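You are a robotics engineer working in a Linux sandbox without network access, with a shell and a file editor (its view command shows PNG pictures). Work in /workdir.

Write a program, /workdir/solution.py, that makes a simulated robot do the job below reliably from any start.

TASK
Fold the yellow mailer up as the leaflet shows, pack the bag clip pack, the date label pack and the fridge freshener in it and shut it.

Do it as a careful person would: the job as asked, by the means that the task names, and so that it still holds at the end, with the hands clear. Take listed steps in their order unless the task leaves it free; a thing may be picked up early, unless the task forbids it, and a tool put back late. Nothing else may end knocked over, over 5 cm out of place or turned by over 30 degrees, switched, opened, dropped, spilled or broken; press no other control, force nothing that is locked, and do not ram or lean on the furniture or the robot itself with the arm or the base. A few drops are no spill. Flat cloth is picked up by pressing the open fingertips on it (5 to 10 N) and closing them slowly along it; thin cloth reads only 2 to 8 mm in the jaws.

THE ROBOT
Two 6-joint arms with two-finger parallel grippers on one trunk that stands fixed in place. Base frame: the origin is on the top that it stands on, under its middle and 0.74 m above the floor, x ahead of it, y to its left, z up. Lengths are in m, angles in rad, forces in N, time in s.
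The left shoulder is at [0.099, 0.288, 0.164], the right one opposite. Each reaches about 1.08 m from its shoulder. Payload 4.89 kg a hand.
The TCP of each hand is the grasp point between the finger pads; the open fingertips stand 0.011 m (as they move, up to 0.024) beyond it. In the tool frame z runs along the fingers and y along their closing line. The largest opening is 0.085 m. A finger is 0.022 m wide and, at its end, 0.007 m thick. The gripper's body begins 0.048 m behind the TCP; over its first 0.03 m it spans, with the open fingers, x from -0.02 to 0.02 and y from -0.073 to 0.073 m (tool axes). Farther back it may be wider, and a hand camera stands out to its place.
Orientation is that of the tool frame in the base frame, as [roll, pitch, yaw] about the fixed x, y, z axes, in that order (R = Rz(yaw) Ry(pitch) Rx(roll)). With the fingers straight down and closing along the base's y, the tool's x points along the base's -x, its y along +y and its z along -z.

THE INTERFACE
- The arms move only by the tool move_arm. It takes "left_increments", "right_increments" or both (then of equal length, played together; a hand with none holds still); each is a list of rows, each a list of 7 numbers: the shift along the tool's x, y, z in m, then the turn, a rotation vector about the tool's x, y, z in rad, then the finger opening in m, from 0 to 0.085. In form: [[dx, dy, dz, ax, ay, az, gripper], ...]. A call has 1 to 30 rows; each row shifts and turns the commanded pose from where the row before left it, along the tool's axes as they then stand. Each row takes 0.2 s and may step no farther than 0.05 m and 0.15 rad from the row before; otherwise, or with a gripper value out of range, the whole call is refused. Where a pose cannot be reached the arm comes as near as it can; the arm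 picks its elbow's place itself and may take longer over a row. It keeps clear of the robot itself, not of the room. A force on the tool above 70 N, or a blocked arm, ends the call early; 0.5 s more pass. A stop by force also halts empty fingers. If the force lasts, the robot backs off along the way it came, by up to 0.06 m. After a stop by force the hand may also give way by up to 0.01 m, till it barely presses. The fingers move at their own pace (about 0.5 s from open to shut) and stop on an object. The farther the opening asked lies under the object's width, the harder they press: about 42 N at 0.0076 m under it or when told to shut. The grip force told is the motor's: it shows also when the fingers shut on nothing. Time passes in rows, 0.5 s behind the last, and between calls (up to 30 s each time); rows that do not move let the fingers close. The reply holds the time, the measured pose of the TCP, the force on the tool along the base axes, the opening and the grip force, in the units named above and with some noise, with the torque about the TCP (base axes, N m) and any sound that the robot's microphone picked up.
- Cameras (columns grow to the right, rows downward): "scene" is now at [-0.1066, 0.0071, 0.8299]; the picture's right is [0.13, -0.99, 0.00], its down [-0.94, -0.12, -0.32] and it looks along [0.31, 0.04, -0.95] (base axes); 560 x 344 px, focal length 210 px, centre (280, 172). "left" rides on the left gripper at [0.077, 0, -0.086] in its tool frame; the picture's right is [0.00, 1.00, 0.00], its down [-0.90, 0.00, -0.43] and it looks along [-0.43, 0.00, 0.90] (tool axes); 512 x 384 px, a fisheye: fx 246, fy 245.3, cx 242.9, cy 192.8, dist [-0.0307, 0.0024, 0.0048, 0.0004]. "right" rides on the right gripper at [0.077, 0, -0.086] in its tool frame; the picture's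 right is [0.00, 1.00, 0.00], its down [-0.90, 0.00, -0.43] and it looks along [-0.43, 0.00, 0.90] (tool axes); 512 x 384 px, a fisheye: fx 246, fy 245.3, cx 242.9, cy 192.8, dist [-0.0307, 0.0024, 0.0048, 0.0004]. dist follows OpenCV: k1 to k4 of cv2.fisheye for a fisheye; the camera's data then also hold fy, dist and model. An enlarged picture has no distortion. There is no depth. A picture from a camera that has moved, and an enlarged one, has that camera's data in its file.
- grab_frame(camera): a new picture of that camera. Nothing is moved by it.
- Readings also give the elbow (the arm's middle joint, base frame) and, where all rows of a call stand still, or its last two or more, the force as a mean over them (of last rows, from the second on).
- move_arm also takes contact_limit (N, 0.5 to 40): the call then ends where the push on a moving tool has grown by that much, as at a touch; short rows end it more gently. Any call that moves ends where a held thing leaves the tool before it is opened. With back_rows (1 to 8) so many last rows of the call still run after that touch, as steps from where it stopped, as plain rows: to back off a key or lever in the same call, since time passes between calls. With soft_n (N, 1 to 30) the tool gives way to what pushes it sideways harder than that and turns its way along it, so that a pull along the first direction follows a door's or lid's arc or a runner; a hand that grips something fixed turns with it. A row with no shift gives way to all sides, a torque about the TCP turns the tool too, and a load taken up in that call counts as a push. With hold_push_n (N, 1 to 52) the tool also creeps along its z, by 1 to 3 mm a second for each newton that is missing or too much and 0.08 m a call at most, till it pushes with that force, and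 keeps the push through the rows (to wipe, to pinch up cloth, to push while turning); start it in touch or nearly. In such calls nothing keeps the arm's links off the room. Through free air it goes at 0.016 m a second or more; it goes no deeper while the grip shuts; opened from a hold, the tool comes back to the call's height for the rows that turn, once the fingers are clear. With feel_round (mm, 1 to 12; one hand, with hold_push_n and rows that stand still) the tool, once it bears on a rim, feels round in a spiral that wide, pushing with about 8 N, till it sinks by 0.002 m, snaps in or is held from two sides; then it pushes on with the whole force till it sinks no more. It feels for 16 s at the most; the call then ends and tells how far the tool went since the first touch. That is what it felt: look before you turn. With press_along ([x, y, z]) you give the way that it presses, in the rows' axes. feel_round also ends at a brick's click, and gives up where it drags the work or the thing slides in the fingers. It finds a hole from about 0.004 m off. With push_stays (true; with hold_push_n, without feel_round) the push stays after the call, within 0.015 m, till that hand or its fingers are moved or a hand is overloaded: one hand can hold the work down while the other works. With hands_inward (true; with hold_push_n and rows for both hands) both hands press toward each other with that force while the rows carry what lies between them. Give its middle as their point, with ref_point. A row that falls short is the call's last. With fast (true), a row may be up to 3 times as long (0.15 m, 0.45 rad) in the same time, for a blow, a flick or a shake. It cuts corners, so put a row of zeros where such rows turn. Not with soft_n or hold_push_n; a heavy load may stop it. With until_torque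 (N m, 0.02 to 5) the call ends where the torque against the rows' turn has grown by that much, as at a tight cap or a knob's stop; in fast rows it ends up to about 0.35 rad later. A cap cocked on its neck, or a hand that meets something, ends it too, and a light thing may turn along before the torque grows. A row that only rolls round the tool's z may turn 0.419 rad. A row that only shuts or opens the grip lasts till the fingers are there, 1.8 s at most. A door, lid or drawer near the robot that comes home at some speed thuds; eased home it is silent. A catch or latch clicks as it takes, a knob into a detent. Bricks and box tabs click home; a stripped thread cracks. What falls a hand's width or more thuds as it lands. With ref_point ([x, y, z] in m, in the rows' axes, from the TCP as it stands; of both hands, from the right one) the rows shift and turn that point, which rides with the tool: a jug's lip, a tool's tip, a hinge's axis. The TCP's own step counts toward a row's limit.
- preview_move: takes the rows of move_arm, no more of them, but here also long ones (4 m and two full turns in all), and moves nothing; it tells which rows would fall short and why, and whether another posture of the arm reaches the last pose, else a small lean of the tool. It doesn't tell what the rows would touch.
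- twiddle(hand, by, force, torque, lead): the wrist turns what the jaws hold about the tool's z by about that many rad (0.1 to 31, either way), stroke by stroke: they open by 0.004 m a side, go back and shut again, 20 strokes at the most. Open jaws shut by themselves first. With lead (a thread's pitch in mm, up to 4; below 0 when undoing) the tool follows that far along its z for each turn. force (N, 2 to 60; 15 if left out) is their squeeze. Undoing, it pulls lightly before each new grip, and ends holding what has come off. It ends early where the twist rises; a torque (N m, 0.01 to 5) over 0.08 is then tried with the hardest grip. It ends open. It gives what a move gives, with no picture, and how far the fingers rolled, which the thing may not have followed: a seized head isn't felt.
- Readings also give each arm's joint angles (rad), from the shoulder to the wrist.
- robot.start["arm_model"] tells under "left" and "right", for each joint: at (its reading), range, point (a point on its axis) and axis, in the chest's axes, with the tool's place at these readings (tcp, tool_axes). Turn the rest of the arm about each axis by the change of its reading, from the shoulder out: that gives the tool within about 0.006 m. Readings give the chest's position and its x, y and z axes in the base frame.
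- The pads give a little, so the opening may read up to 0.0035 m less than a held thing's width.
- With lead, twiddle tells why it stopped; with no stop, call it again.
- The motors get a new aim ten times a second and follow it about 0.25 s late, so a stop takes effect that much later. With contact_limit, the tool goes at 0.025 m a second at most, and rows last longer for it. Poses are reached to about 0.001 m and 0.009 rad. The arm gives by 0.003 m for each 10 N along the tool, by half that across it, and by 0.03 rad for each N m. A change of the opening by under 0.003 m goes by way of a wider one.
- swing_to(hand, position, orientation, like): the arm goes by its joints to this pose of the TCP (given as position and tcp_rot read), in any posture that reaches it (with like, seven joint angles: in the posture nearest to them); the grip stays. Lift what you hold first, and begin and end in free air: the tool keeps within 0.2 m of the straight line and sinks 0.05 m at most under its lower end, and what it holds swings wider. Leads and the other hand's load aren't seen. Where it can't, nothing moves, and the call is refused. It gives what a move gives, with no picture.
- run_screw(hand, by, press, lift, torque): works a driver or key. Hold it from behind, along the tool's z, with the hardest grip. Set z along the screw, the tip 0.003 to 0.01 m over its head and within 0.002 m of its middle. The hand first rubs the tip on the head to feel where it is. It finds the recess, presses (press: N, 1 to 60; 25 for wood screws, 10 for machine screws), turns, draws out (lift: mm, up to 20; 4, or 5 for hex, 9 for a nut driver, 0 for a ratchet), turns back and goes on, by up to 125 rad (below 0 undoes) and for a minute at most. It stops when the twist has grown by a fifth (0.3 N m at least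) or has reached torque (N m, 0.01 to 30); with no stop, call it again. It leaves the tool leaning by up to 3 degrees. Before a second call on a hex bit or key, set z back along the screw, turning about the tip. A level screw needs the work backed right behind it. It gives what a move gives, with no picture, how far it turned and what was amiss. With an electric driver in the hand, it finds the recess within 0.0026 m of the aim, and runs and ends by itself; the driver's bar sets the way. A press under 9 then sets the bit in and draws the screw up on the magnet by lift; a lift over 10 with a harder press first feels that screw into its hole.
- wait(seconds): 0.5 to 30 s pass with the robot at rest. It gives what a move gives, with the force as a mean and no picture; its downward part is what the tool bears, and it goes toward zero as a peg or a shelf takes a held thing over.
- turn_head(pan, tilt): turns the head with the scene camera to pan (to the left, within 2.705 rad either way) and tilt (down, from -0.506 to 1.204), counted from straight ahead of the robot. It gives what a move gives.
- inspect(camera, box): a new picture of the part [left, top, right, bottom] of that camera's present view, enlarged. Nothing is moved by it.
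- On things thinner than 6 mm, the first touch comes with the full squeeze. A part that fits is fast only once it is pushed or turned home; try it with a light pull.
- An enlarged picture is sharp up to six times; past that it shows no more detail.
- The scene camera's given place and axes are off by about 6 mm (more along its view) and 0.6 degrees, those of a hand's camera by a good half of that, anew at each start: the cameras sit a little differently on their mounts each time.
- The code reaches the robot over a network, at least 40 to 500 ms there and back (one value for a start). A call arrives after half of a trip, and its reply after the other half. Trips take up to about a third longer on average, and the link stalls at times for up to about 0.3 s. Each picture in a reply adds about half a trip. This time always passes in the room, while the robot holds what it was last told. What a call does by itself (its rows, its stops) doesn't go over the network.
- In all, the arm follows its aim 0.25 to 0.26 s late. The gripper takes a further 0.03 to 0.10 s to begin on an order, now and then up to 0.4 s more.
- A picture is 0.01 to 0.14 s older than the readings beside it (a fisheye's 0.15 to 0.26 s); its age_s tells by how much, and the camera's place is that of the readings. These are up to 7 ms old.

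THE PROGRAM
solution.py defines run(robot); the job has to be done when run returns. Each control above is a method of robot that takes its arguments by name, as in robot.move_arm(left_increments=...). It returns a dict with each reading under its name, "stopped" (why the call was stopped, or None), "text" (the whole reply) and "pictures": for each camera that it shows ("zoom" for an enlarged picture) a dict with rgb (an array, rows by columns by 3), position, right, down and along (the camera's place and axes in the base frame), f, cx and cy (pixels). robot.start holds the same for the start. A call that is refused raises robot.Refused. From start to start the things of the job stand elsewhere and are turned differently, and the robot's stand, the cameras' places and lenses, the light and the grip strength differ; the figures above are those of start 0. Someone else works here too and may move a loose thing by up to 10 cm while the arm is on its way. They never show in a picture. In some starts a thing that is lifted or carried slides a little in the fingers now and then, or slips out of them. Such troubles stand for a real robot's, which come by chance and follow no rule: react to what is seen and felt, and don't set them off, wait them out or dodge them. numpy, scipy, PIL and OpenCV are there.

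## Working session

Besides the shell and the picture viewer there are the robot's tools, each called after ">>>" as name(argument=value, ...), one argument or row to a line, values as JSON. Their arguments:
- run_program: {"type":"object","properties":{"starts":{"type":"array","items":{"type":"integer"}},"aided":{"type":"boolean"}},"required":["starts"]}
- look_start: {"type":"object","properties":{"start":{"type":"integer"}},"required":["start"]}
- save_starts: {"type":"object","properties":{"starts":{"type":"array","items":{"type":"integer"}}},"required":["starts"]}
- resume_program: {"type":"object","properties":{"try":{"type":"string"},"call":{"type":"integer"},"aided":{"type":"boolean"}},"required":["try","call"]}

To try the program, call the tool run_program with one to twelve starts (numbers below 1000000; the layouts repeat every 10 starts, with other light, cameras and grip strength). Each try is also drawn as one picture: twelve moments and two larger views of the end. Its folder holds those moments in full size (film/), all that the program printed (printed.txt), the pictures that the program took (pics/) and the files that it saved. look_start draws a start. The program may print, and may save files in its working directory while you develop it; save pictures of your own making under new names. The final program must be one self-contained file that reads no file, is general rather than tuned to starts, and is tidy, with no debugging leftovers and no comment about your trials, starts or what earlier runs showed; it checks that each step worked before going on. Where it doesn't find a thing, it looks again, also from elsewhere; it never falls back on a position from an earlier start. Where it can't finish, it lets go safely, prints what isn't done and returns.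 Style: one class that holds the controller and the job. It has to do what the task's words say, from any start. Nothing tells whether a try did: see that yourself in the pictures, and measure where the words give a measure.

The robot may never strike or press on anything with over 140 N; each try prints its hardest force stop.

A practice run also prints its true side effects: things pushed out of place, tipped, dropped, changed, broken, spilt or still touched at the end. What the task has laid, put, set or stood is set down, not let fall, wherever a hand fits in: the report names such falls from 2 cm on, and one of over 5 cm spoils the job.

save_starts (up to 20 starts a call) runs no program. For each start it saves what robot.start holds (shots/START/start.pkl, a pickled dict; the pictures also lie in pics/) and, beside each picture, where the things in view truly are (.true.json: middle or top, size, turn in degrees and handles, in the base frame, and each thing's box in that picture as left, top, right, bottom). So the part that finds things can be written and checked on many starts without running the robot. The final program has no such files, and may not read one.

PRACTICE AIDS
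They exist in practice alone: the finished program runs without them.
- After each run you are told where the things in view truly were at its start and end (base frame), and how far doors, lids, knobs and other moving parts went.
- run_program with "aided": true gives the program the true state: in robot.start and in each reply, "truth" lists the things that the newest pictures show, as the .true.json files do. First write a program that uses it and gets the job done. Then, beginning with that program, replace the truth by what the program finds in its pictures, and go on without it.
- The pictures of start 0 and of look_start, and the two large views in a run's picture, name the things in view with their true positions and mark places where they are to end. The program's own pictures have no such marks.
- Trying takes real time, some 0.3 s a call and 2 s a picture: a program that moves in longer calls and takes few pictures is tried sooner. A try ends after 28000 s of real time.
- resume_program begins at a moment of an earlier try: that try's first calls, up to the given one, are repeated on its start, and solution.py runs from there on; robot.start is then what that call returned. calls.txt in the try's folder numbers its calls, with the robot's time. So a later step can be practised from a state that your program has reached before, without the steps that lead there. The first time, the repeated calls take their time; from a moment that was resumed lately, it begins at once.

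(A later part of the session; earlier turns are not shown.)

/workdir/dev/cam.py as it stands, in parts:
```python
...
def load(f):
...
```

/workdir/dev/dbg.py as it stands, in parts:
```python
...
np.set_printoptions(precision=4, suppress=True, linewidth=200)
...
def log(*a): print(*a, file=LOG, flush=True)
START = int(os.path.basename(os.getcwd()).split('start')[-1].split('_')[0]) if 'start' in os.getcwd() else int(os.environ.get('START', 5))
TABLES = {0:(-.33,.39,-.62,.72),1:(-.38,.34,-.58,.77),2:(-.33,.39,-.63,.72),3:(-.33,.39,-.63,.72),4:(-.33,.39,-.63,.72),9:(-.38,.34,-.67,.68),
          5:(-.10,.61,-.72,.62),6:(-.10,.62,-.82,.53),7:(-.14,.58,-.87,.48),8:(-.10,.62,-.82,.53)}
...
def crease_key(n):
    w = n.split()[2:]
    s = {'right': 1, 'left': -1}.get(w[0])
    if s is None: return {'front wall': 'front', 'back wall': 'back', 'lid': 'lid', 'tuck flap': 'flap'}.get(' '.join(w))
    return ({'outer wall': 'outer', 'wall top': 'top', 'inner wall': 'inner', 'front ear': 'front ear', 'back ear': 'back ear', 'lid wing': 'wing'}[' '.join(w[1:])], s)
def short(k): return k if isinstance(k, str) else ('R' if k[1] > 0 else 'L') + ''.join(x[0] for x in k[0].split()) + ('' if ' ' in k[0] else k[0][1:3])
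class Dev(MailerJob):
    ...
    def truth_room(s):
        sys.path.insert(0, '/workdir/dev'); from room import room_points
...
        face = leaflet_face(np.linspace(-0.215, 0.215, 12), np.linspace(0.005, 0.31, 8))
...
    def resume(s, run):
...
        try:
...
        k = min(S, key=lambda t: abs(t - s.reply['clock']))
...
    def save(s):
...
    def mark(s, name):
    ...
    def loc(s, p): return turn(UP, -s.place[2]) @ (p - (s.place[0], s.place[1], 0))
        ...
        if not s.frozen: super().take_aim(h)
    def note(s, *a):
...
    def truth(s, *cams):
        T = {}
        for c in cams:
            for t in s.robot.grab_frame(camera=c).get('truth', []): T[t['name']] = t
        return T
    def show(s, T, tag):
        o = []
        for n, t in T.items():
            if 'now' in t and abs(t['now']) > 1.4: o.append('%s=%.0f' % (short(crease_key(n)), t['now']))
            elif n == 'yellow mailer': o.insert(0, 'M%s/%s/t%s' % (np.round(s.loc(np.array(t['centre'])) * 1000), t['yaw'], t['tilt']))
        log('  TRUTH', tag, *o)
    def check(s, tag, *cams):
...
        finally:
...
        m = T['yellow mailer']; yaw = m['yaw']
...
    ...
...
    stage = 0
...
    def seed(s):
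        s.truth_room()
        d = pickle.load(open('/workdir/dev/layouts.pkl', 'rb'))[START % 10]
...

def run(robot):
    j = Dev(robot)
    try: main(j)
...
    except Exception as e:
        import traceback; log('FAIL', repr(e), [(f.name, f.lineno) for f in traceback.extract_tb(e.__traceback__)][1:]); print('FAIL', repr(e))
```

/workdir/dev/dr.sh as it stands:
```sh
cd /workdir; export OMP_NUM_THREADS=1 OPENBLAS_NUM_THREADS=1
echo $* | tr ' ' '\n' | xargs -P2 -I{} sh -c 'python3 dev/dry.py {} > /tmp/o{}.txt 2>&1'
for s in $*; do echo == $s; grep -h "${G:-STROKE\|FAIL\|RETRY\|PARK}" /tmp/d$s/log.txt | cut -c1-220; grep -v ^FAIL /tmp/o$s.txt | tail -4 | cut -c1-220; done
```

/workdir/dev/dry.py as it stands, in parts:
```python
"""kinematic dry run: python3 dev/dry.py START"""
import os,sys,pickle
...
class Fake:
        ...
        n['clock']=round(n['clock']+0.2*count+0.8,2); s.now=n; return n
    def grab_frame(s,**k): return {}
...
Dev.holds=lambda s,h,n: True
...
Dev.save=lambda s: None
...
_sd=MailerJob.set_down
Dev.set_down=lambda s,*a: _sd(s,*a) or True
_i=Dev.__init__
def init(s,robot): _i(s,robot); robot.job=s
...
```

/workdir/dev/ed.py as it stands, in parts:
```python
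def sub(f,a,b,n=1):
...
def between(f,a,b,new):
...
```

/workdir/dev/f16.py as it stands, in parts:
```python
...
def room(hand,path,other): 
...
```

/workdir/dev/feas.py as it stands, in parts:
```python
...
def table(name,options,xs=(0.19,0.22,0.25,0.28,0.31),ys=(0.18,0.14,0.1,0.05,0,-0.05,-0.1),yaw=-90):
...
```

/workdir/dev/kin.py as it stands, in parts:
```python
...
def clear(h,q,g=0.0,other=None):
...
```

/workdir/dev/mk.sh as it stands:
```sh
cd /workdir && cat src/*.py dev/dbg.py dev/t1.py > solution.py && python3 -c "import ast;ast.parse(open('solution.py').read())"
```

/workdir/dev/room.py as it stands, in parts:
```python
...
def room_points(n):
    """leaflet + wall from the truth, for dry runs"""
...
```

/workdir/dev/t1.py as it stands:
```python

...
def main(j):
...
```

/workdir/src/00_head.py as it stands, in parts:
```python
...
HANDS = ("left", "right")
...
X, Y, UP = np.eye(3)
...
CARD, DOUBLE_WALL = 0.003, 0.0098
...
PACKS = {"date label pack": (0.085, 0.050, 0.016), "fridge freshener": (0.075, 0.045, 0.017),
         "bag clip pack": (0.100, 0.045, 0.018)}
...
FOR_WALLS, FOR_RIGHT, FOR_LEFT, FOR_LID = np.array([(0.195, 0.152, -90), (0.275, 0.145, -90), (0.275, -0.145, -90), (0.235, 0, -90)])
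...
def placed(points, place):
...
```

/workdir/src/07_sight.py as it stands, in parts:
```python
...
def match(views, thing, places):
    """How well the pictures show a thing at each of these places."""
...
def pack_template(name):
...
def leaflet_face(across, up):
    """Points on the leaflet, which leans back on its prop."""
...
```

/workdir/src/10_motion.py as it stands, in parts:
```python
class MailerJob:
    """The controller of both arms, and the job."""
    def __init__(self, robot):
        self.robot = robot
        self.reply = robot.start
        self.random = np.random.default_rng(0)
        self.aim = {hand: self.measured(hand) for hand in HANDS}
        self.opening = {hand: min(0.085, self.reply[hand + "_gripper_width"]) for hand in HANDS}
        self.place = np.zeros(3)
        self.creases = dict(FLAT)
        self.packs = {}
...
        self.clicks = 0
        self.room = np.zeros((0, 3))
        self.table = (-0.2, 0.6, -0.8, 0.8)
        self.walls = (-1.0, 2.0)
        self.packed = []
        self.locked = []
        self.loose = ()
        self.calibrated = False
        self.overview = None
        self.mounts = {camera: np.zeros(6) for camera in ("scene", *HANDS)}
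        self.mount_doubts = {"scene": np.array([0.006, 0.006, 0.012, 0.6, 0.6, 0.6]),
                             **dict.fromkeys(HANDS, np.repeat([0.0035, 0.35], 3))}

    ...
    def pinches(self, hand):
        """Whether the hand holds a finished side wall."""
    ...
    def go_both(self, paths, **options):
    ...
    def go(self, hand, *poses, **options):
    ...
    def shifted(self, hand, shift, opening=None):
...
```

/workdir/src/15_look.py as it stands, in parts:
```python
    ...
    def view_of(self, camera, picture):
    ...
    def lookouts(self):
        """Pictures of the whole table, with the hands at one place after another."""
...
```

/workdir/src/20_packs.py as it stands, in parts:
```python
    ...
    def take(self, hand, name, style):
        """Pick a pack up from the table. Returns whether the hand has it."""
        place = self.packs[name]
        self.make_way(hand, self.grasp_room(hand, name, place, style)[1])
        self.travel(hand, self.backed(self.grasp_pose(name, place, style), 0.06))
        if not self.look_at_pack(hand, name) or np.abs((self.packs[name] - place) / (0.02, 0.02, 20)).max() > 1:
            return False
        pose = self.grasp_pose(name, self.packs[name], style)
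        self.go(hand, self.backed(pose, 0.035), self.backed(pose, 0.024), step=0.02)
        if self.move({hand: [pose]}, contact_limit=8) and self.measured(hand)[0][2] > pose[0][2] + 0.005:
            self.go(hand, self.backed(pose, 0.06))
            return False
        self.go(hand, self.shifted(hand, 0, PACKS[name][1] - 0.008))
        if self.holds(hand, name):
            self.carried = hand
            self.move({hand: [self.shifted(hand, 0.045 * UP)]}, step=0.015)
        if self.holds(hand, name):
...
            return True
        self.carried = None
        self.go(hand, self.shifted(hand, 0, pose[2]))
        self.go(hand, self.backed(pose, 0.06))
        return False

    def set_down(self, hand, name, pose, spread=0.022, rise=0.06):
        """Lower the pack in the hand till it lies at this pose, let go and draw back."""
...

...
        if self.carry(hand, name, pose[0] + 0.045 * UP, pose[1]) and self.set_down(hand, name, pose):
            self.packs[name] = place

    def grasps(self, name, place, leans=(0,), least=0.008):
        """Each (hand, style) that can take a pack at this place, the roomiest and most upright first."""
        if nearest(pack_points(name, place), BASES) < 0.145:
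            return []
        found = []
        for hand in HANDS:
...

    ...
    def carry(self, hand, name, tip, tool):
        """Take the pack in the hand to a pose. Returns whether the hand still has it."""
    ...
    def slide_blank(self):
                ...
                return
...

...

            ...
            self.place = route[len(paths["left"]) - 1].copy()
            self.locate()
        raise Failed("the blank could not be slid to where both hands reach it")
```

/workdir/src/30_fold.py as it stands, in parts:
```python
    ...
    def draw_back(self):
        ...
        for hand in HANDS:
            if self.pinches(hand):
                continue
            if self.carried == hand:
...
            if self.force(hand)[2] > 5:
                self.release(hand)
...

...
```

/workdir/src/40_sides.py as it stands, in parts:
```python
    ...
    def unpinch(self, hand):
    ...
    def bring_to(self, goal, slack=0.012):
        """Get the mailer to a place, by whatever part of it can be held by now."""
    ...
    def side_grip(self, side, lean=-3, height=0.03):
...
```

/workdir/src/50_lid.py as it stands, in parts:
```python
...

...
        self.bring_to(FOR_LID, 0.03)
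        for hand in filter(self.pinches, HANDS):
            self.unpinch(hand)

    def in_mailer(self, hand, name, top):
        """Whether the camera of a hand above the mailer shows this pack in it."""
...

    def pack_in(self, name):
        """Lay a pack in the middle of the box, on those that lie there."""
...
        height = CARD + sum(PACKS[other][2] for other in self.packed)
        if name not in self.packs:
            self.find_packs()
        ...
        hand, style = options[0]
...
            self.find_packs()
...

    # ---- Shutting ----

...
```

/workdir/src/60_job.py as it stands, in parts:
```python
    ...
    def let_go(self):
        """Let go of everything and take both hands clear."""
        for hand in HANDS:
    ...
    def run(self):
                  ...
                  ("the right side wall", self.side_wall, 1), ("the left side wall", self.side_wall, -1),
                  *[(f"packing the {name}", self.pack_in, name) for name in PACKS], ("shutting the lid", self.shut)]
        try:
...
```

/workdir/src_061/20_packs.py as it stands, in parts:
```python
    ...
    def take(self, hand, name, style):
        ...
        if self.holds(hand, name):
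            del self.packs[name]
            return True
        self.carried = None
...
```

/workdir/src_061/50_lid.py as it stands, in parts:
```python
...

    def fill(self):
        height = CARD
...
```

```bash
cd /workdir && python3 - <<'E'
import sys; sys.path.insert(0,'dev')
from ed import *
f='src/50_lid.py'
sub(f,"if not self.carried and not self.take(hand, name, style):","if not self.take(hand, name, style):")
between(f,"    def fill(self):","    # ---- Shutting","")
sub(f,'''        height = CARD + sum(PACKS[other][2] for other in self.packed)
''','''        self.stand_free()
        height = CARD + sum(PACKS[other][2] for other in self.packed)
''')
sub(f,'''    def in_mailer(self''','''    def stand_free(self):
        """Have the box stand in the middle, held by neither hand."""
        self.bring_to(FOR_LID, 0.03)
        for hand in filter(self.pinches, HANDS):
            self.unpinch(hand)

    def in_mailer(self''')
sub(f,'''        self.bring_to(FOR_LID, 0.03)
        for hand in filter(self.pinches, HANDS):
            self.unpinch(hand)
        for side in (1, -1):''','''        self.locate()
        self.stand_free()
        for side in (1, -1):''')
f='src/60_job.py'
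sub(f,'''("packing", self.fill), ("shutting''','''*[(f"packing the {name}", self.pack_in, name) for name in PACKS], ("shutting''')
between(f,'''                if self.carried == hand:''','''                if self.pinches''','')
sub(f,"Set down what a hand still carries, and take both hands clear.","Let go of everything and take both hands clear.")
f='src/30_fold.py'
sub(f,'''            if self.pinches(hand) or self.carried == hand:
                continue
''','''            if self.pinches(hand):
                continue
            if self.carried == hand:
                self.put_back(hand)
''')
f='src/20_packs.py'
sub(f,'''            del self.packs[name]
''','''            self.taken = (name, self.packs.pop(name), pose)
''')
sub(f,'''    def grasps(self''','''    def put_back(self, hand):
        name, place, pose = self.taken
        if self.carry(hand, name, pose[0] + 0.045 * UP, pose[1]) and self.set_down(hand, name, pose):
            self.packs[name] = place

    def grasps(self''')
sub('src/10_motion.py',"        self.carried = None\n","        self.carried = self.taken = None\n")

f='dev/dbg.py'
between(f,"    def truth(s, *cams):","def run(robot)",'''    def truth(s, *cams):
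        T = {}
        for c in cams:
            for t in s.robot.grab_frame(camera=c).get('truth', []): T[t['name']] = t
        return T
    def show(s, T, tag):
        o = []
        for n, t in T.items():
            if 'now' in t and abs(t['now']) > 1.4: o.append('%s=%.0f' % (short(crease_key(n)), t['now']))
            elif n == 'yellow mailer': o.insert(0, 'M%s/%s/t%s' % (np.round(s.loc(np.array(t['centre'])) * 1000), t['yaw'], t['tilt']))
        log('  TRUTH', tag, *o)
    def check(s, tag, *cams):
        if CHECKS and 'truth' in s.robot.start: s.show(s.truth(*(cams or ('left', 'right'))), tag)
    T = {}; shots = []; count = 0
    def view(s, camera, box=None):
        reply = s.robot.grab_frame(camera=camera) if box is None else s.robot.inspect(camera=camera, box=box)
        pic = reply['pictures'][camera if box is None else 'zoom']
        for t in reply.get('truth', []): Dev.T[t['name']] = t
        Dev.shots.append((camera, {**pic, 'rgb': cv2.imencode('.png', pic['rgb'])[1]}, {k: v for k, v in s.reply.items() if k[:4] in ('left', 'righ')}, dict(s.opening), box))
        return s.view_of(camera, pic)
    def state(s): return copy.deepcopy({k: v for k, v in s.__dict__.items() if k not in ('robot', 'reply', 'S', 'n', 'random', 'overview', 'verbose')})
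    def record(s, kind, f, *a):
        outer = (Dev.T, Dev.shots); Dev.T, Dev.shots = {}, []; before = s.state(); Dev.count += 1; number = Dev.count; t = time.process_time()
        try: return f(*a)
        finally:
            os.makedirs('looks', exist_ok=True)
            pickle.dump(dict(kind=kind, args=a, before=before, after=s.state(), shots=Dev.shots, truth=Dev.T, clock=s.reply['clock']), open('looks/%03d_%s.pkl' % (number, kind), 'wb'))
            s.report(kind, number, a, before, time.process_time() - t)
    def true_place(s, T):
        m = T['yellow mailer']; yaw = m['yaw']
        return np.array([m['centre'][0], m['centre'][1], s.place[2] + (yaw - s.place[2] + 180) % 360 - 180])
    def report(s, kind, number, a, before, cpu):
        T = Dev.T; o = []
        if kind in ('locate', 'calibrate', 'confirm') and 'yellow mailer' in T:
            e = (s.place - s.true_place(T)) * (1000, 1000, 1); o.append('err %s' % e.round(1))
            bad = {crease_key(n): t['now'] for n, t in T.items() if 'now' in t and abs(t['now'] - s.creases[crease_key(n)]) > 2.5}
            o += ['%s%+.0f' % (short(k), s.creases[k] - v) for k, v in bad.items()]
            if GUARD and kind == 'locate':
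                if np.abs(e / ((3.5, 3.5, 2) if s.calibrated else (10, 10, 3))).max() > 1: s.place = s.true_place(T); o.append('OVERRIDE place')
                for k, v in bad.items():
                    if abs(v - s.creases[k]) > 6: s.creases[k] = v; o.append('OVERRIDE ' + short(k))
        if kind in ('survey', 'find_packs', 'look_at_pack'):
            for n in PACKS if kind != 'look_at_pack' else a[1:]:
                if n in T and n in s.packs: e = s.packs[n] - (*T[n]['centre'][:2], T[n]['yaw']); o.append('%s %s' % (n[:3], np.round([e[0] * 1000, e[1] * 1000, (e[2] + 90) % 180 - 90], 1)))
                elif n not in s.packed: o.append(n[:3] + (' ?' if n in s.packs else ' NOT FOUND'))
        if kind == 'survey': o += [np.round(s.table, 2), np.round(s.walls, 2), s.room[:1]]
        if kind == 'calibrate': o += [(c, np.round(m * (1000, 1000, 1000, 1, 1, 1), 1)) for c, m in s.mounts.items()]
        log('  LOOK', number, kind, 'clock', s.reply['clock'], 'pics', len(Dev.shots), 'cpu %.0f' % cpu, *s.last, *o); s.last = ()
        if kind == 'locate':
            if T: s.show(T, 'locate')
            else: log('  SEEN', s.place, *['%s=%.0f' % (short(k), v) for k, v in s.creases.items() if abs(v) > 1.4])
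        s.save()
    last = ()
    def fit(s, *a):
        r = super().fit(*a); s.last = ['share %.2f' % r.share] + ['%s~%.1f' % (short(k), r.spread[k]) for k in s.loose]; return r
    def locate(s): return s.record('locate', super().locate)
    def confirm(s): return s.record('confirm', super().confirm)
    def calibrate(s): return s.record('calibrate', super().calibrate)
    def find_packs(s): return s.record('find_packs', super().find_packs)
    def look_at_pack(s, *a): return s.record('look_at_pack', super().look_at_pack, *a)
    def spot_packs(s, views, names):
        r = super().spot_packs(views, names)
        log('  spot', len(views), [(n[:3], s.packs[n].round(3), match(views, pack_template(n), s.packs[n][None])[0].round(1)) for n in names if n in s.packs]); return r
    def find_leaflet(s, views):
        r = super().find_leaflet(views); log('  leaflet', r); return r
    def find_table(s, views, far):
        pickle.dump(dict(shots=Dev.shots, truth=Dev.T, far=far), open('survey.pkl', 'wb')); return super().find_table(views, far)
    skip = 0; until = 99
    def persist(s, stage, *a):
        s.stage = getattr(s, 'stage', 0) if s.skip else getattr(s, 'stage', 0)
        Dev.called = getattr(Dev, 'called', -1) + 1
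        if Dev.called < s.stage: return
        if Dev.called > UNTIL: raise SystemExit
        s.stage = Dev.called; s.mark('%d %s %s' % (Dev.called, stage.__name__, a))
        return super().persist(stage, *a)
    def seed(s):
        s.truth_room()
        d = pickle.load(open('/workdir/dev/layouts.pkl', 'rb'))[START % 10]
        s.place = np.array(d['yellow mailer']); s.packs = {n: np.array(d.get(n, (.195, .426, 0))) for n in PACKS}


''')
sub(f,"        s.stage = getattr(s, 'stage', 0) if s.skip else getattr(s, 'stage', 0)\n","")
sub(f,"    skip = 0; until = 99\n","    stage = 0\n")
sub(f,"s.S[s.reply['clock']] = copy.deepcopy({k: v for k, v in s.__dict__.items() if k not in ('robot', 'reply', 'S', 'n', 'random', 'pictures', 'verbose')})\n        pickle.dump(s.S, open('state.pkl', 'wb'))",
 "pickle.dump((s.reply['clock'], s.state()), STATES); STATES.flush()")
between(f,"    def resume(s, run):","    def save(s)",'''    def resume(s, run):
        S = {}; f = open('/workdir/runs/%s/state.pkl' % run, 'rb')
        try:
            while True: k, v = pickle.load(f); S[k] = v
        except EOFError: pass
        k = min(S, key=lambda t: abs(t - s.reply['clock']))
        log('resumed', k, s.reply['clock']); s.__dict__.update(S[k]); s.overview = s.view('scene')
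''')
sub(f,"LOG = open('log.txt', 'w')\n","LOG = open('log.txt', 'w'); STATES = open('state.pkl', 'wb')\n")
sub(f,"s.room = room_points(START); s.table = TABLES[START % 10]","s.table = TABLES[START % 10]; s.walls = (min(s.table[0], -.3), max(s.table[1], .55) + .02)\n        face = leaflet_face(np.linspace(-0.215, 0.215, 12), np.linspace(0.005, 0.31, 8))\n        s.room = placed(np.concatenate([face, face[::2] * (1, -0.25, 1) + (0, 0.195, 0)]), LEAF[START % 10])")
sub(f,"def crease_key","LEAF={0:(-.06,.443,81),1:(-.073,.51,78),2:(-.072,.425,80.5),3:(-.055,.43,84),4:(-.075,.48,79.5),9:(-.068,.40,84),5:(.334,-.43,259),6:(.373,-.478,258),7:(.253,-.595,256),8:(.35,-.548,259.5)}\ndef crease_key")
sub(f,"    except Exception as e:","    except SystemExit: log('STOPPED AS ASKED')\n    except Exception as e:")
sub(f,"    def note(s, *a): log('  note', *a)","    def note(s, *a):\n        import traceback; log('  note', *a, [f.name for f in traceback.extract_tb(a[-1].__traceback__)][1:] if isinstance(a[-1], Exception) else '')")
sub('dev/lib.py',"from room import room_points\n","from room import room_points\nclass Refused(Exception): pass\n")
open('dev/t1.py','w').write('''

GUARD, CHECKS, UNTIL = True, True, 99
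def main(j):
    j.run(); log('END', j.reply['clock'])
''')
f='dev/dry.py'
between(f,"    def grab_frame","_i=Dev.__init__",'''    def grab_frame(s,**k): return {}
    class Refused(Exception): pass
Dev.holds=lambda s,h,n: True
def press(s,h,pose,newtons=26): s.go(h,pose); s.reply[h+'_wrist_force']=[0,0,newtons]
Dev.press=press
Dev.bear_down=Dev.lean_on=Dev.confirm=Dev.check=Dev.find_packs=lambda s,*a: None
Dev.take_aim=lambda s,h: None
Dev.save=lambda s: None
Dev.look_at_pack=lambda s,*a: True
def locate(s): s.loose=()
Dev.locate=locate
def squeeze(s,h,t): s.go(h,s.shifted(h,0,0.0)); s.reply[h+'_gripper_width']=t; s.clicks+=0
Dev.squeeze=squeeze
_pin=MailerJob.pinches
Dev.pinches=lambda s,h: (1 if h=='right' else -1) in s.locked and s.opening[h]==0 and abs(s.loc(s.aim[h][0])-s.side_grip(1 if h=='right' else -1)[0]).max()<.006
_ex=MailerJob.expect
Dev.expect=staticmethod(lambda c,t: None if 'click' in t or 'agree' in t else _ex(c,t))
Dev.view=Dev.close_up=lambda s,*a: None
Dev.mailer_views=lambda s: []
Dev.fit=lambda s,*a: SimpleNamespace(place=s.place,share=1,mounts=s.mounts)
edges_found=lambda *a: np.ones(1)
Dev.calibrate=MailerJob.calibrate
def survey(s):
    s.go_both({hand: [s.shifted(hand, (-0.04, 0, 0.40 - s.aim[hand][0][2]))] for hand in HANDS}); s.look_around=lambda: []
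    s.seed(); g=s.lookouts()
    for _ in range(int(os.environ.get('LOOKS',2))): next(g)
Dev.survey=survey
_sd=MailerJob.set_down
Dev.set_down=lambda s,*a: _sd(s,*a) or True
''')
sub('dev/dr.sh','STROKE\\|FAIL','STROKE\\|FAIL\\|RETRY\\|PARK')
E
sh dev/mk.sh && time sh dev/dr.sh 5 1
```

```text
== 5
PARK date label pack ('right', (1, 0, 0), array([ -0.015,  -0.115, 225.   ]))
PARK bag clip pack None
PARK bag clip pack None
PARK drag bag clip pack [   0.088    0.272 -177.   ] [  -0.04     0.235 -177.   ]
STROKE [  0.193  -0.019 -72.   ] 16 16 [(array([-124.,   88.,    2.]), np.float64(-0.1)), (array([218.,   0.,   2.]), np.float64(-0.1))]
PARK fridge freshener None
PARK drag fridge freshener [  0.109  -0.266 -61.   ] [  0.185  -0.24  -61.   ]
  tight 583.4 ['travel', 'carry'] (np.float64(0.004), 'mast', 'right')
  tight 743.2 ['fold_flap', 'shut'] (np.float64(0.002), 'other', 'left')
The mailer is folded, packed and shut.
clock 791.6 calls 338 cpu 19.5 [  0.235   0.    -90.   ] {}
== 1
PARK date label pack ('right', (1, 0, 0), array([ -0.17 ,  -0.025, 180.   ]))
PARK fridge freshener ('left', (1, -30, 0), array([ -0.195,   0.05 , 270.   ]))
PARK bag clip pack None
PARK fridge freshener ('left', (1, -30, 0), array([-0.22,  0.1 , 45.  ]))
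PARK bag clip pack None
PARK bag clip pack None
PARK drag bag clip pack [ 0.133 -0.245 42.   ] [ 0.005 -0.225 42.   ]
STROKE [ 0.169  0.082 64.   ] 34 40 [(array([60., 93.,  5.]), np.float64(-0.4)), (array([-60., -93.,   5.]), np.float64(-0.4))]
STROKE [  0.191    0.1412 -66.3077] 7 7 [(array([-124.,   88.,    5.]), np.float64(-0.4)), (array([218.,  -0.,   2.]), np.float64(-0.1))]
  tight 766.2 ['travel', 'hold_and_approach'] (np.float64(-0.021), 'room', 'left')
  tight 767.8 ['lower_lid', 'shut'] (np.float64(-0.014), 'room', 'left')
The mailer is folded, packed and shut.
clock 799.6 calls 341 cpu 43.2 [  0.235   0.    -90.   ] {}
real	0m43.919s
user	1m3.342s
sys	0m0.213s
```

```bash
cd /workdir; wc -l src/*.py dev/dbg.py; cat src/00_head.py src/05_paths.py
```

```text
   264 src/00_head.py
   108 src/05_paths.py
   226 src/07_sight.py
   258 src/10_motion.py
   260 src/15_look.py
   264 src/20_packs.py
   218 src/30_fold.py
   231 src/40_sides.py
   105 src/50_lid.py
    45 src/60_job.py
   147 dev/dbg.py
  2126 total
"""Fold a roll-end mailer, pack three small packs in it and shut it, with two arms.

Hand poses are those of the shut fingertips. The mailer's own axes start in the middle of its
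floor: x runs to its right side wall, y to its lid, z up. Angles of creases are in degrees.
"""
import copy
import re
from types import SimpleNamespace

import cv2
import numpy as np
from scipy.spatial import cKDTree
from scipy.spatial.transform import Rotation

HANDS = ("left", "right")
OTHER = {"left": "right", "right": "left"}
X, Y, UP = np.eye(3)

# Gripper: the shut tips lie TIP beyond the TCP; PAD is half their size along the tool's x and y.
TIP = 0.0243
PAD = (0.011, 0.0075)
STIFFNESS = 3600.0
SCOOP_OPENING = 0.05

# Right arm (the left one is its mirror image): shoulder, link lengths and joint ranges.
SHOULDER = np.array([0.06, -0.42, 0.164])
BASES = np.array([SHOULDER, SHOULDER * (1, -1, 1)])
UPPER, FORE, WRIST_1, WRIST_2, FLANGE = 0.425, 0.392, 0.134, 0.100, 0.242
JOINT_LOW = np.array([-2.967, -1.658, 0.25, -1.152, 0.30, -3.054])
JOINT_HIGH = np.array([2.967, 1.955, 2.862, 4.765, 2.84, 3.054])
LINK_RADII = np.array([0.065, 0.06, 0.05, 0.055, 0.038, 0.04, 0.04, 0.04, 0.04, 0.018, 0.012, 0.012, 0.022])
SELF_MARGIN = np.array([[0.04 if 5 <= j <= 7 and i <= 2 else 0.03 if j >= 8 and i <= 4 else -1.0
                         for j in range(13)] for i in range(13)])
OTHER_MARGIN = np.array([[0.03 if min(i, j) <= 2 else 0.02 if min(i, j) <= 4 else 0.008 for j in range(13)] for i in range(13)])
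MAST = (np.array([[0, 0, 0.05], [-0.09, 0, 0.11], [0.0, 0, 0.12]]),
        np.array([[0, 0, 0.06], [0.045, 0, 0.11], [-0.13, 0, 0.8]]), np.array([0.05, 0.028, 0.024]))

# The blank: thickness, and the distances of its creases and edges from the middle of the floor.
CARD, DOUBLE_WALL = 0.003, 0.0098
HALF_X, HALF_Y, WALL = 0.103, 0.0565, 0.073
WALL_TOP, INNER, SIDE_END = 0.1762, 0.183, 0.2535
EAR, EAR_END, WING, WING_END = 0.100, 0.151, 0.092, 0.155
LID, FLAP, FLAP_END = 0.1296, 0.2389, 0.305

# Card springs back by nearly half, so front and back wall are pushed through these angles to stay upright.
OVERFOLD = (128, 133, 138, 142, 146, 150, 153, 156, 158, 158)

# The packs: length, width and height.
PACKS = {"date label pack": (0.085, 0.050, 0.016), "fridge freshener": (0.075, 0.045, 0.017),
         "bag clip pack": (0.100, 0.045, 0.018)}

# What a pixel may show.
HIDDEN, GREY, TABLE, YELLOW, WHITE, RED, GREEN, BLUE = range(8)
PACK_COLOURS = {"date label pack": BLUE, "fridge freshener": GREEN, "bag clip pack": RED}
LEAFLET_LEAN = 30

# Places (x, y, turn) of the mailer at which both arms can do the steps, with its lid away from the robot.
FOR_WALLS, FOR_RIGHT, FOR_LEFT, FOR_LID = np.array([(0.195, 0.152, -90), (0.275, 0.145, -90), (0.275, -0.145, -90), (0.235, 0, -90)])


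def blank_panels():
    """Name: (parent, point of its crease, way from the crease into the panel, outline lying flat)."""
    def strip(x0, x1, y0, y1):
        return [(x0, y0), (x1, y0), (x1, y1), (x0, y1)]

    corner = [(0.065 + 0.022 * np.cos(a), FLAP_END - 0.022 + 0.022 * np.sin(a)) for a in np.radians([0, 30, 60, 90])]
    panels = {
        "floor": (None, None, None, strip(-HALF_X, HALF_X, -HALF_Y, HALF_Y)),
        "front": ("floor", (0, -HALF_Y), (0, -1), strip(-EAR, EAR, -LID, -HALF_Y)),
        "back": ("floor", (0, HALF_Y), (0, 1), strip(-EAR, EAR, HALF_Y, LID)),
        "lid": ("back", (0, LID), (0, 1), strip(-WING, WING, LID, FLAP)),
        "flap": ("lid", (0, FLAP), (0, 1),
                 [(0.087, FLAP)] + corner + [(-x, y) for x, y in corner[::-1]] + [(-0.087, FLAP)]),
    }
    ear = [(EAR, 0.0595), (EAR_END, 0.0595), (EAR_END, 0.111), (0.127, 0.125), (EAR, 0.127)]
    wing = [(WING, 0.131), (0.112, 0.138), (0.135, 0.155), (WING_END, 0.179), (WING_END, 0.209), (WING, 0.231)]
    inner = [(INNER, -0.0535), (SIDE_END, -0.051), (SIDE_END, 0.051), (INNER, 0.0535)]
    for side in (1, -1):
        for name, parent, crease, outline in (
                ("outer", "floor", HALF_X, strip(HALF_X, WALL_TOP, -0.058, 0.058)),
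                ("top", ("outer", side), WALL_TOP, strip(WALL_TOP, INNER, -0.0535, 0.0535)),
                ("inner", ("top", side), INNER, inner),
                ("front ear", "front", EAR, [(x, -y) for x, y in ear]),
                ("back ear", "back", EAR, ear),
                ("wing", "lid", WING, wing)):
            panels[name, side] = (parent, (side * crease, 0), (side, 0), [(side * x, y) for x, y in outline])
    return panels


PANELS = blank_panels()


class Failed(Exception):
    """A step that did not work."""


def unit(v):
    v = np.asarray(v, float)
    return v / np.linalg.norm(v)


def cross(a, b):
    return np.array([a[1] * b[2] - a[2] * b[1], a[2] * b[0] - a[0] * b[2], a[0] * b[1] - a[1] * b[0]])


def turn(axis, degrees):
    return Rotation.from_rotvec(np.radians(degrees) * np.asarray(axis, float)).as_matrix()


def heading(degrees):
    return np.array([np.cos(np.radians(degrees)), np.sin(np.radians(degrees)), 0.0])


def axes(z, x):
    """Tool axes from the way of the fingers and, roughly, the side that the camera is on."""
    z = unit(z)
    x = unit(np.asarray(x, float) - z * np.dot(x, z))
    return np.column_stack([x, cross(z, x), z])


def leaning(toward, degrees, camera):
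    """Fingers down and the camera on one side; then the hand leans over toward another."""
    return turn(unit(cross(UP, toward)), degrees) @ axes(-UP, camera)


def tip_on(point, normal, tool):
    """Where the shut tips are when their edge or corner touches a face at this point."""
    return point + sum(half * np.tanh(8 * normal @ tool[:, i]) * tool[:, i] for i, half in enumerate(PAD))


def tips_short(opening):
    """How far the tips stand back from their shut place as the jaws open."""
    return 0.0567 - np.sqrt(0.057 ** 2 - (opening / 2 - 0.006) ** 2)


def joints_for(hand, tip, tool):
    """The six joint angles for a pose, elbow up, or None."""
    mirror = np.array([1, -1 if hand == "left" else 1, 1])
    z, x = tool[:, 2] * mirror, tool[:, 0] * mirror
    wrist = tip * mirror - (FLANGE + TIP) * z - SHOULDER
    radius = np.hypot(wrist[0], wrist[1])
    if radius <= WRIST_1 + 0.01:
        return None
    pan = (np.arctan2(wrist[1], wrist[0]) - np.arcsin(WRIST_1 / radius) + np.pi) % (2 * np.pi) - np.pi
    out = np.array([np.cos(pan), np.sin(pan), 0])
    normal = cross(UP, out)
    link = unit(cross(z, normal) + 1e-9)
    end = wrist - WRIST_2 * link
    reach, height = end @ out, end[2]
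    bend = (reach ** 2 + height ** 2 - UPPER ** 2 - FORE ** 2) / (2 * UPPER * FORE)
    if abs(bend) >= 1:
        return None
    elbow = np.arccos(bend)
    lift = np.arctan2(reach, height) - np.arctan2(FORE * np.sin(elbow), UPPER + FORE * bend)
    first = JOINT_LOW[3] - 0.18
    pitch = (lift + elbow + np.pi / 2 - np.arctan2(link @ out, link[2]) - first) % (2 * np.pi) + first
    return np.array([pan, lift, elbow, pitch, np.arccos(np.clip(z @ normal, -1, 1)),
                     np.arctan2(-x @ cross(z, link), -x @ link)])


def arm_at(hand, q, opening=0.0, loaded=False):
    """The pose of the tips at these joint angles, and the arm as capsules (ends, ends, radii)."""
    out = np.array([np.cos(q[0]), np.sin(q[0]), 0])
    n = cross(UP, out)
    upper, fore, link = (np.sin(a) * out + np.cos(a) * UP for a in (q[1], q[1] + q[2], q[1] + q[2] - q[3] + np.pi / 2))
    elbow = SHOULDER + UPPER * upper
    joint = elbow + FORE * fore
    wrist = joint + WRIST_1 * n + WRIST_2 * link
    z = np.sin(q[4]) * cross(n, link) + np.cos(q[4]) * n
    x = -np.cos(q[5]) * link - np.sin(q[5]) * cross(z, link)
    y, tcp, half = cross(z, x), wrist + FLANGE * z, opening / 2
    knuckle = (0.05 + 0.3 * half) * y
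    ends = np.array([
        (SHOULDER - 0.164 * UP, SHOULDER + 0.02 * UP), (SHOULDER + 0.038 * n, SHOULDER + 0.158 * n),
        (SHOULDER + 0.138 * n, SHOULDER + 0.138 * n + 0.4 * upper), (elbow + 0.027 * n, elbow + 0.147 * n),
        (elbow + 0.007 * n, joint + 0.007 * n), (joint - 0.006 * n, joint + 0.134 * n),
        (wrist - 0.12 * link, wrist), (wrist - 0.02 * z, wrist + 0.07 * z), (wrist + 0.07 * z, tcp - 0.09 * z),
        (tcp - 0.07 * z - knuckle, tcp - 0.07 * z + knuckle),
        (tcp + 0.012 * z + (half + 0.002) * y, tcp - 0.035 * z + (half + 0.018) * y),
        (tcp + 0.012 * z - (half + 0.002) * y, tcp - 0.035 * z - (half + 0.018) * y),
        (tcp - 0.10 * z + 0.04 * x, tcp - 0.10 * z + 0.08 * x)])
    if loaded:
        ends[10:12] = [(edge - 0.045 * x, edge + 0.045 * x) for edge in ends[10:12, 0]]
    mirror = np.array([1, -1 if hand == "left" else 1, 1])
    ends, z, x = ends * mirror, z * mirror, x * mirror
    return tcp * mirror + TIP * z, np.column_stack([x, cross(z, x), z]), (ends[:, 0], ends[:, 1], LINK_RADII)


def joint_distance(a, b):
    return np.linalg.norm((a - b) * (0.6, 0.6, 0.5, 0.3, 0.25, 0.1))


def way_length(way):
    return sum(joint_distance(a, b) for a, b in zip(way, way[1:]))


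def capsule_gaps(one, two):
    u, v = (one[1] - one[0])[:, None], (two[1] - two[0])[None]
    w = one[0][:, None] - two[0][None]
    uu, vv, uv, uw, vw = ((a * b).sum(-1) for a, b in ((u, u), (v, v), (u, v), (u, w), (v, w)))
    s = np.clip((uv * vw - uw * vv) / np.maximum(uu * vv - uv * uv, 1e-12), 0, 1)
    t = np.clip((uv * s + vw) / vv, 0, 1)
    s = np.clip((uv * t - uw) / uu, 0, 1)
    return np.linalg.norm(w + u * s[..., None] - v * t[..., None], axis=-1) - one[2][:, None] - two[2][None]


def point_gap(capsules, points):
    start, end, radius = capsules
    way = end - start
    length = (way * way).sum(1)
    along = points @ way.T - (start * way).sum(1)
    share = np.clip(along / length, 0, 1)
    square = (points ** 2).sum(1)[:, None] - 2 * points @ start.T + (start ** 2).sum(1) - share * (2 * along - share * length)
    return (np.sqrt(np.maximum(square.min(0), 0)) - radius).min()


def panel_frames(place, creases):
    """For each panel the turn and shift that take it from the flat blank's middle plane to the base frame."""
    frames = {"floor": (turn(UP, place[2]), np.array([place[0], place[1], CARD / 2]))}
    for name, (parent, point, way, _) in list(PANELS.items())[1:]:
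        rotation, shift = frames[parent]
        point, fold = np.array([*point, 0.0]), turn((way[1], -way[0], 0), creases[name])
        frames[name] = (rotation @ fold, shift + rotation @ (point - fold @ point))
    return frames


def outline_points(outline, step):
    corners = np.array(outline, float)
    return np.concatenate([np.linspace(a, b, int(np.linalg.norm(b - a) / step) + 1, endpoint=False)
                           for a, b in zip(corners, np.roll(corners, -1, 0))])


def panel_points(outline):
    rim = outline_points(outline, 0.014)
    middle = rim.mean(0)
    flat = np.concatenate([rim, middle + 0.6 * (rim[::2] - middle), middle + 0.25 * (rim[::5] - middle)])
    return np.column_stack([flat, np.zeros(len(flat))])


PANEL_POINTS = {name: panel_points(panel[3]) for name, panel in PANELS.items()}
FLAT = dict.fromkeys(list(PANELS)[1:], 0.0)
FLAT_POINTS = np.concatenate(list(PANEL_POINTS.values()))


def placed(points, place):
    return points @ turn(UP, place[2]).T + (place[0], place[1], 0)


def nearest(one, two):
    """The least distance, seen from above, between two sets of points."""
    return cKDTree(two[:, :2]).query(one[:, :2])[0].min() if len(two) else 1.0


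def pack_points(name, place):
    length, width, height = PACKS[name]
    grid = np.meshgrid(np.linspace(-length, length, 6) / 2, np.linspace(-width, width, 3) / 2, [height])
    return placed(np.reshape(grid, (3, -1)).T, place)


def route_between(*places):
    """Places of the mailer in small steps from one to the next."""
    legs = [np.linspace(a, b, int(np.abs((b - a) / (0.012, 0.012, 4)).max()) + 1, endpoint=False)
            for a, b in zip(places, places[1:])]
    return np.concatenate(legs + [places[-1:]])


def on_panel(hinge, out, angle, radius, tool):
    """The tips touching the underside of a panel that has been raised by angle from the way out."""
    a = np.radians(angle)
    along, under = np.cos(a) * out + np.sin(a) * UP, np.sin(a) * out - np.cos(a) * UP
    return tip_on(hinge + CARD / 2 * (UP + under) + radius * along, under, tool)


def overfold_radius(angle):
    """Where to push a wall that is folded far over: sliding toward the crease, friction keeps the blank from moving."""
    return np.interp(angle, (124, 160), (0.066, 0.052))


def on_edge(hinge, out, angle, length, tool, overlap=0.0):
    """The side of the fingers against the free edge of a panel, with the tips reaching past it by overlap."""
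    a = np.radians(angle)
    along, under = np.cos(a) * out + np.sin(a) * UP, np.sin(a) * out - np.cos(a) * UP
    across = unit(out - tool[:, 2] * (out @ tool[:, 2]))
    width = sum(half * abs(across @ tool[:, i]) for i, half in enumerate(PAD))
    return hinge + CARD / 2 * (UP + under) + length * along + width * across + overlap * tool[:, 2]


def pad_at(point, out, tool, opening):
    """The open hand with the end of its outer finger's pad at a point."""
    across = np.sign(tool[:, 1] @ out) * tool[:, 1]
    return point - opening / 2 * across + tips_short(opening) * tool[:, 2], tool, opening


def pad_on_edge(hinge, out, angle, length, tool, opening=SCOOP_OPENING, overlap=0.0):
    """The open hand with the pad of its outer finger against the free edge of a panel."""
    a = np.radians(angle)
    along, under = np.cos(a) * out + np.sin(a) * UP, np.sin(a) * out - np.cos(a) * UP
    return pad_at(hinge + CARD / 2 * (UP + under) + length * along + overlap * tool[:, 2], out, tool, opening)


def roll_path(side, start):
    """The open hand stands a side wall up with its inner finger and rolls the inner wall over, up to the ears."""
    out, path = side * X, []
    tool = leaning(out, 15, -Y)
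    for angle in np.append(np.arange(start, 85, 10), 90):
        a = np.radians(angle)
        touch = HALF_X * out + 0.122 * (np.cos(a) * out + np.sin(a) * UP) + 0.013 * out
        path.append(pad_at(touch, -out, tool, 0.065))
    for angle in np.arange(15, 121, 15):
        a, lean = np.radians(angle), np.interp(angle, (100, 150), (15, 0))
        crease = HALF_X * out + (WALL + CARD / 2) * UP + (INNER - WALL_TOP) * (np.cos(a / 2) * UP - np.sin(a / 2) * out)
        face = np.cos(a) * out + np.sin(a) * UP
        touch = crease + 0.045 * (np.cos(a) * UP - np.sin(a) * out) + CARD / 2 * face
        touch += out * np.interp(angle, (15, 60, 90, 105), (0.012, 0.0075, 0.004, 0))
        apart = (HALF_X + 0.003 - touch @ out) / np.cos(np.radians(lean)) if angle > 90 else 0.065
        path.append(pad_at(touch, -out, turn(X, 18 * angle / 120) @ leaning(out, lean, -Y), apart))
    return path


def ear_path(side, end, wall_angle, top):
    """Round an ear of the front (end -1) or back (end 1) wall, pushing it low down and near its tip."""
    path, height, tilt = [], 0.021, np.radians(wall_angle)
    for angle in np.linspace(-25, top, 25):
        a = np.radians(angle)
        along, normal = np.array([side * np.cos(a), -end * np.sin(a), 0]), np.array([side * np.sin(a), end * np.cos(a), 0])
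        swing = np.interp(angle, (-25, 30, 125), (-3, 8, -35)) if end > 0 else np.clip(angle - 110, -10, 5)
        toward = heading(swing) * (side, 1, 1)
        tool = leaning(toward, 46, toward) if end > 0 else leaning(toward, 35, heading(swing - np.interp(angle, (-10, 80), (0, 90))) * (side, 1, 1))
        point = np.array([side * EAR, end * (HALF_Y + height / np.tan(tilt)), 0]) + 0.037 * along + CARD / 2 * normal
        tip = tip_on(point, normal, tool)
        path.append((np.array([tip[0], tip[1], 0.015]), tool))
    return [(path[0][0] + 0.028 * end * Y, path[0][1])] + path


def outer_face(creases, panel, x, y):
    """A point of the flat blank on the outer face of a panel, that face's normal, and where the blank's y now points."""
    rotation, shift = panel_frames((0, 0, 0), creases)[panel]
    return rotation @ (x, y, -CARD / 2) + shift, -rotation[:, 2], rotation[:, 1]


def wing_path(side, creases, top):
    """Round a wing of the standing lid with the shut fingers, till it lies nearly on the lid."""
    path = []
    for angle in np.linspace(-22, top, 26):
        gives = np.interp(angle, (0, 45, 90, 170), (0, 8, 0, -10))
        point, normal, along = outer_face({**creases, ("wing", side): angle, "lid": creases["lid"] + gives},
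                                          ("wing", side), side * (WING + 0.046), LID + 0.062)
        tool = axes(-along - np.interp(angle, (0, 60), (0.4, 0.55)) * normal, -Y)
        path.append((tip_on(point, normal, tool), tool))
    return path


def flap_path(creases, camera):
    """The tuck flap between the fingers, turned forward about its crease while the lid leans back."""
    path = []
    for angle in np.linspace(0, 105, 16):
        point, normal, along = outer_face({**creases, "flap": angle, "lid": creases["lid"] - 0.15 * angle}, "flap", 0, FLAP + 0.03)
        path.append((point - CARD / 2 * normal, axes(-along, camera)))
    return path


def closing_path(creases, camera):
    """The front finger of the open hand brings the lid down by its flap and tucks that in; the rear one presses it home."""
    path, opening, start = [], 0.044, 180 - creases["back"] - creases["lid"]
    for rise in (*np.linspace(start, 50, 12, endpoint=False), *range(50, -1, -2)):
        shape = {**creases, "lid": 180 - creases["back"] - rise, "flap": np.interp(rise, (32, 50, 75), (108, 92, creases["flap"] + 8))}
        tool = leaning(Y, np.interp(rise, (0, 14, 24, 32, 50, 110), (14, 4, -22, -22, -8, 40)), camera)
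        by_flap = pad_at(outer_face(shape, "flap", 0, FLAP + 0.028)[0], -Y, tool, opening)
        by_lid = pad_at(outer_face(shape, "lid", 0, FLAP - 0.028)[0], Y, tool, opening)
        share = np.interp(rise, (24, 32), (1, 0))
        path.append((share * by_lid[0] + (1 - share) * by_flap[0], tool, opening))
    return path
```

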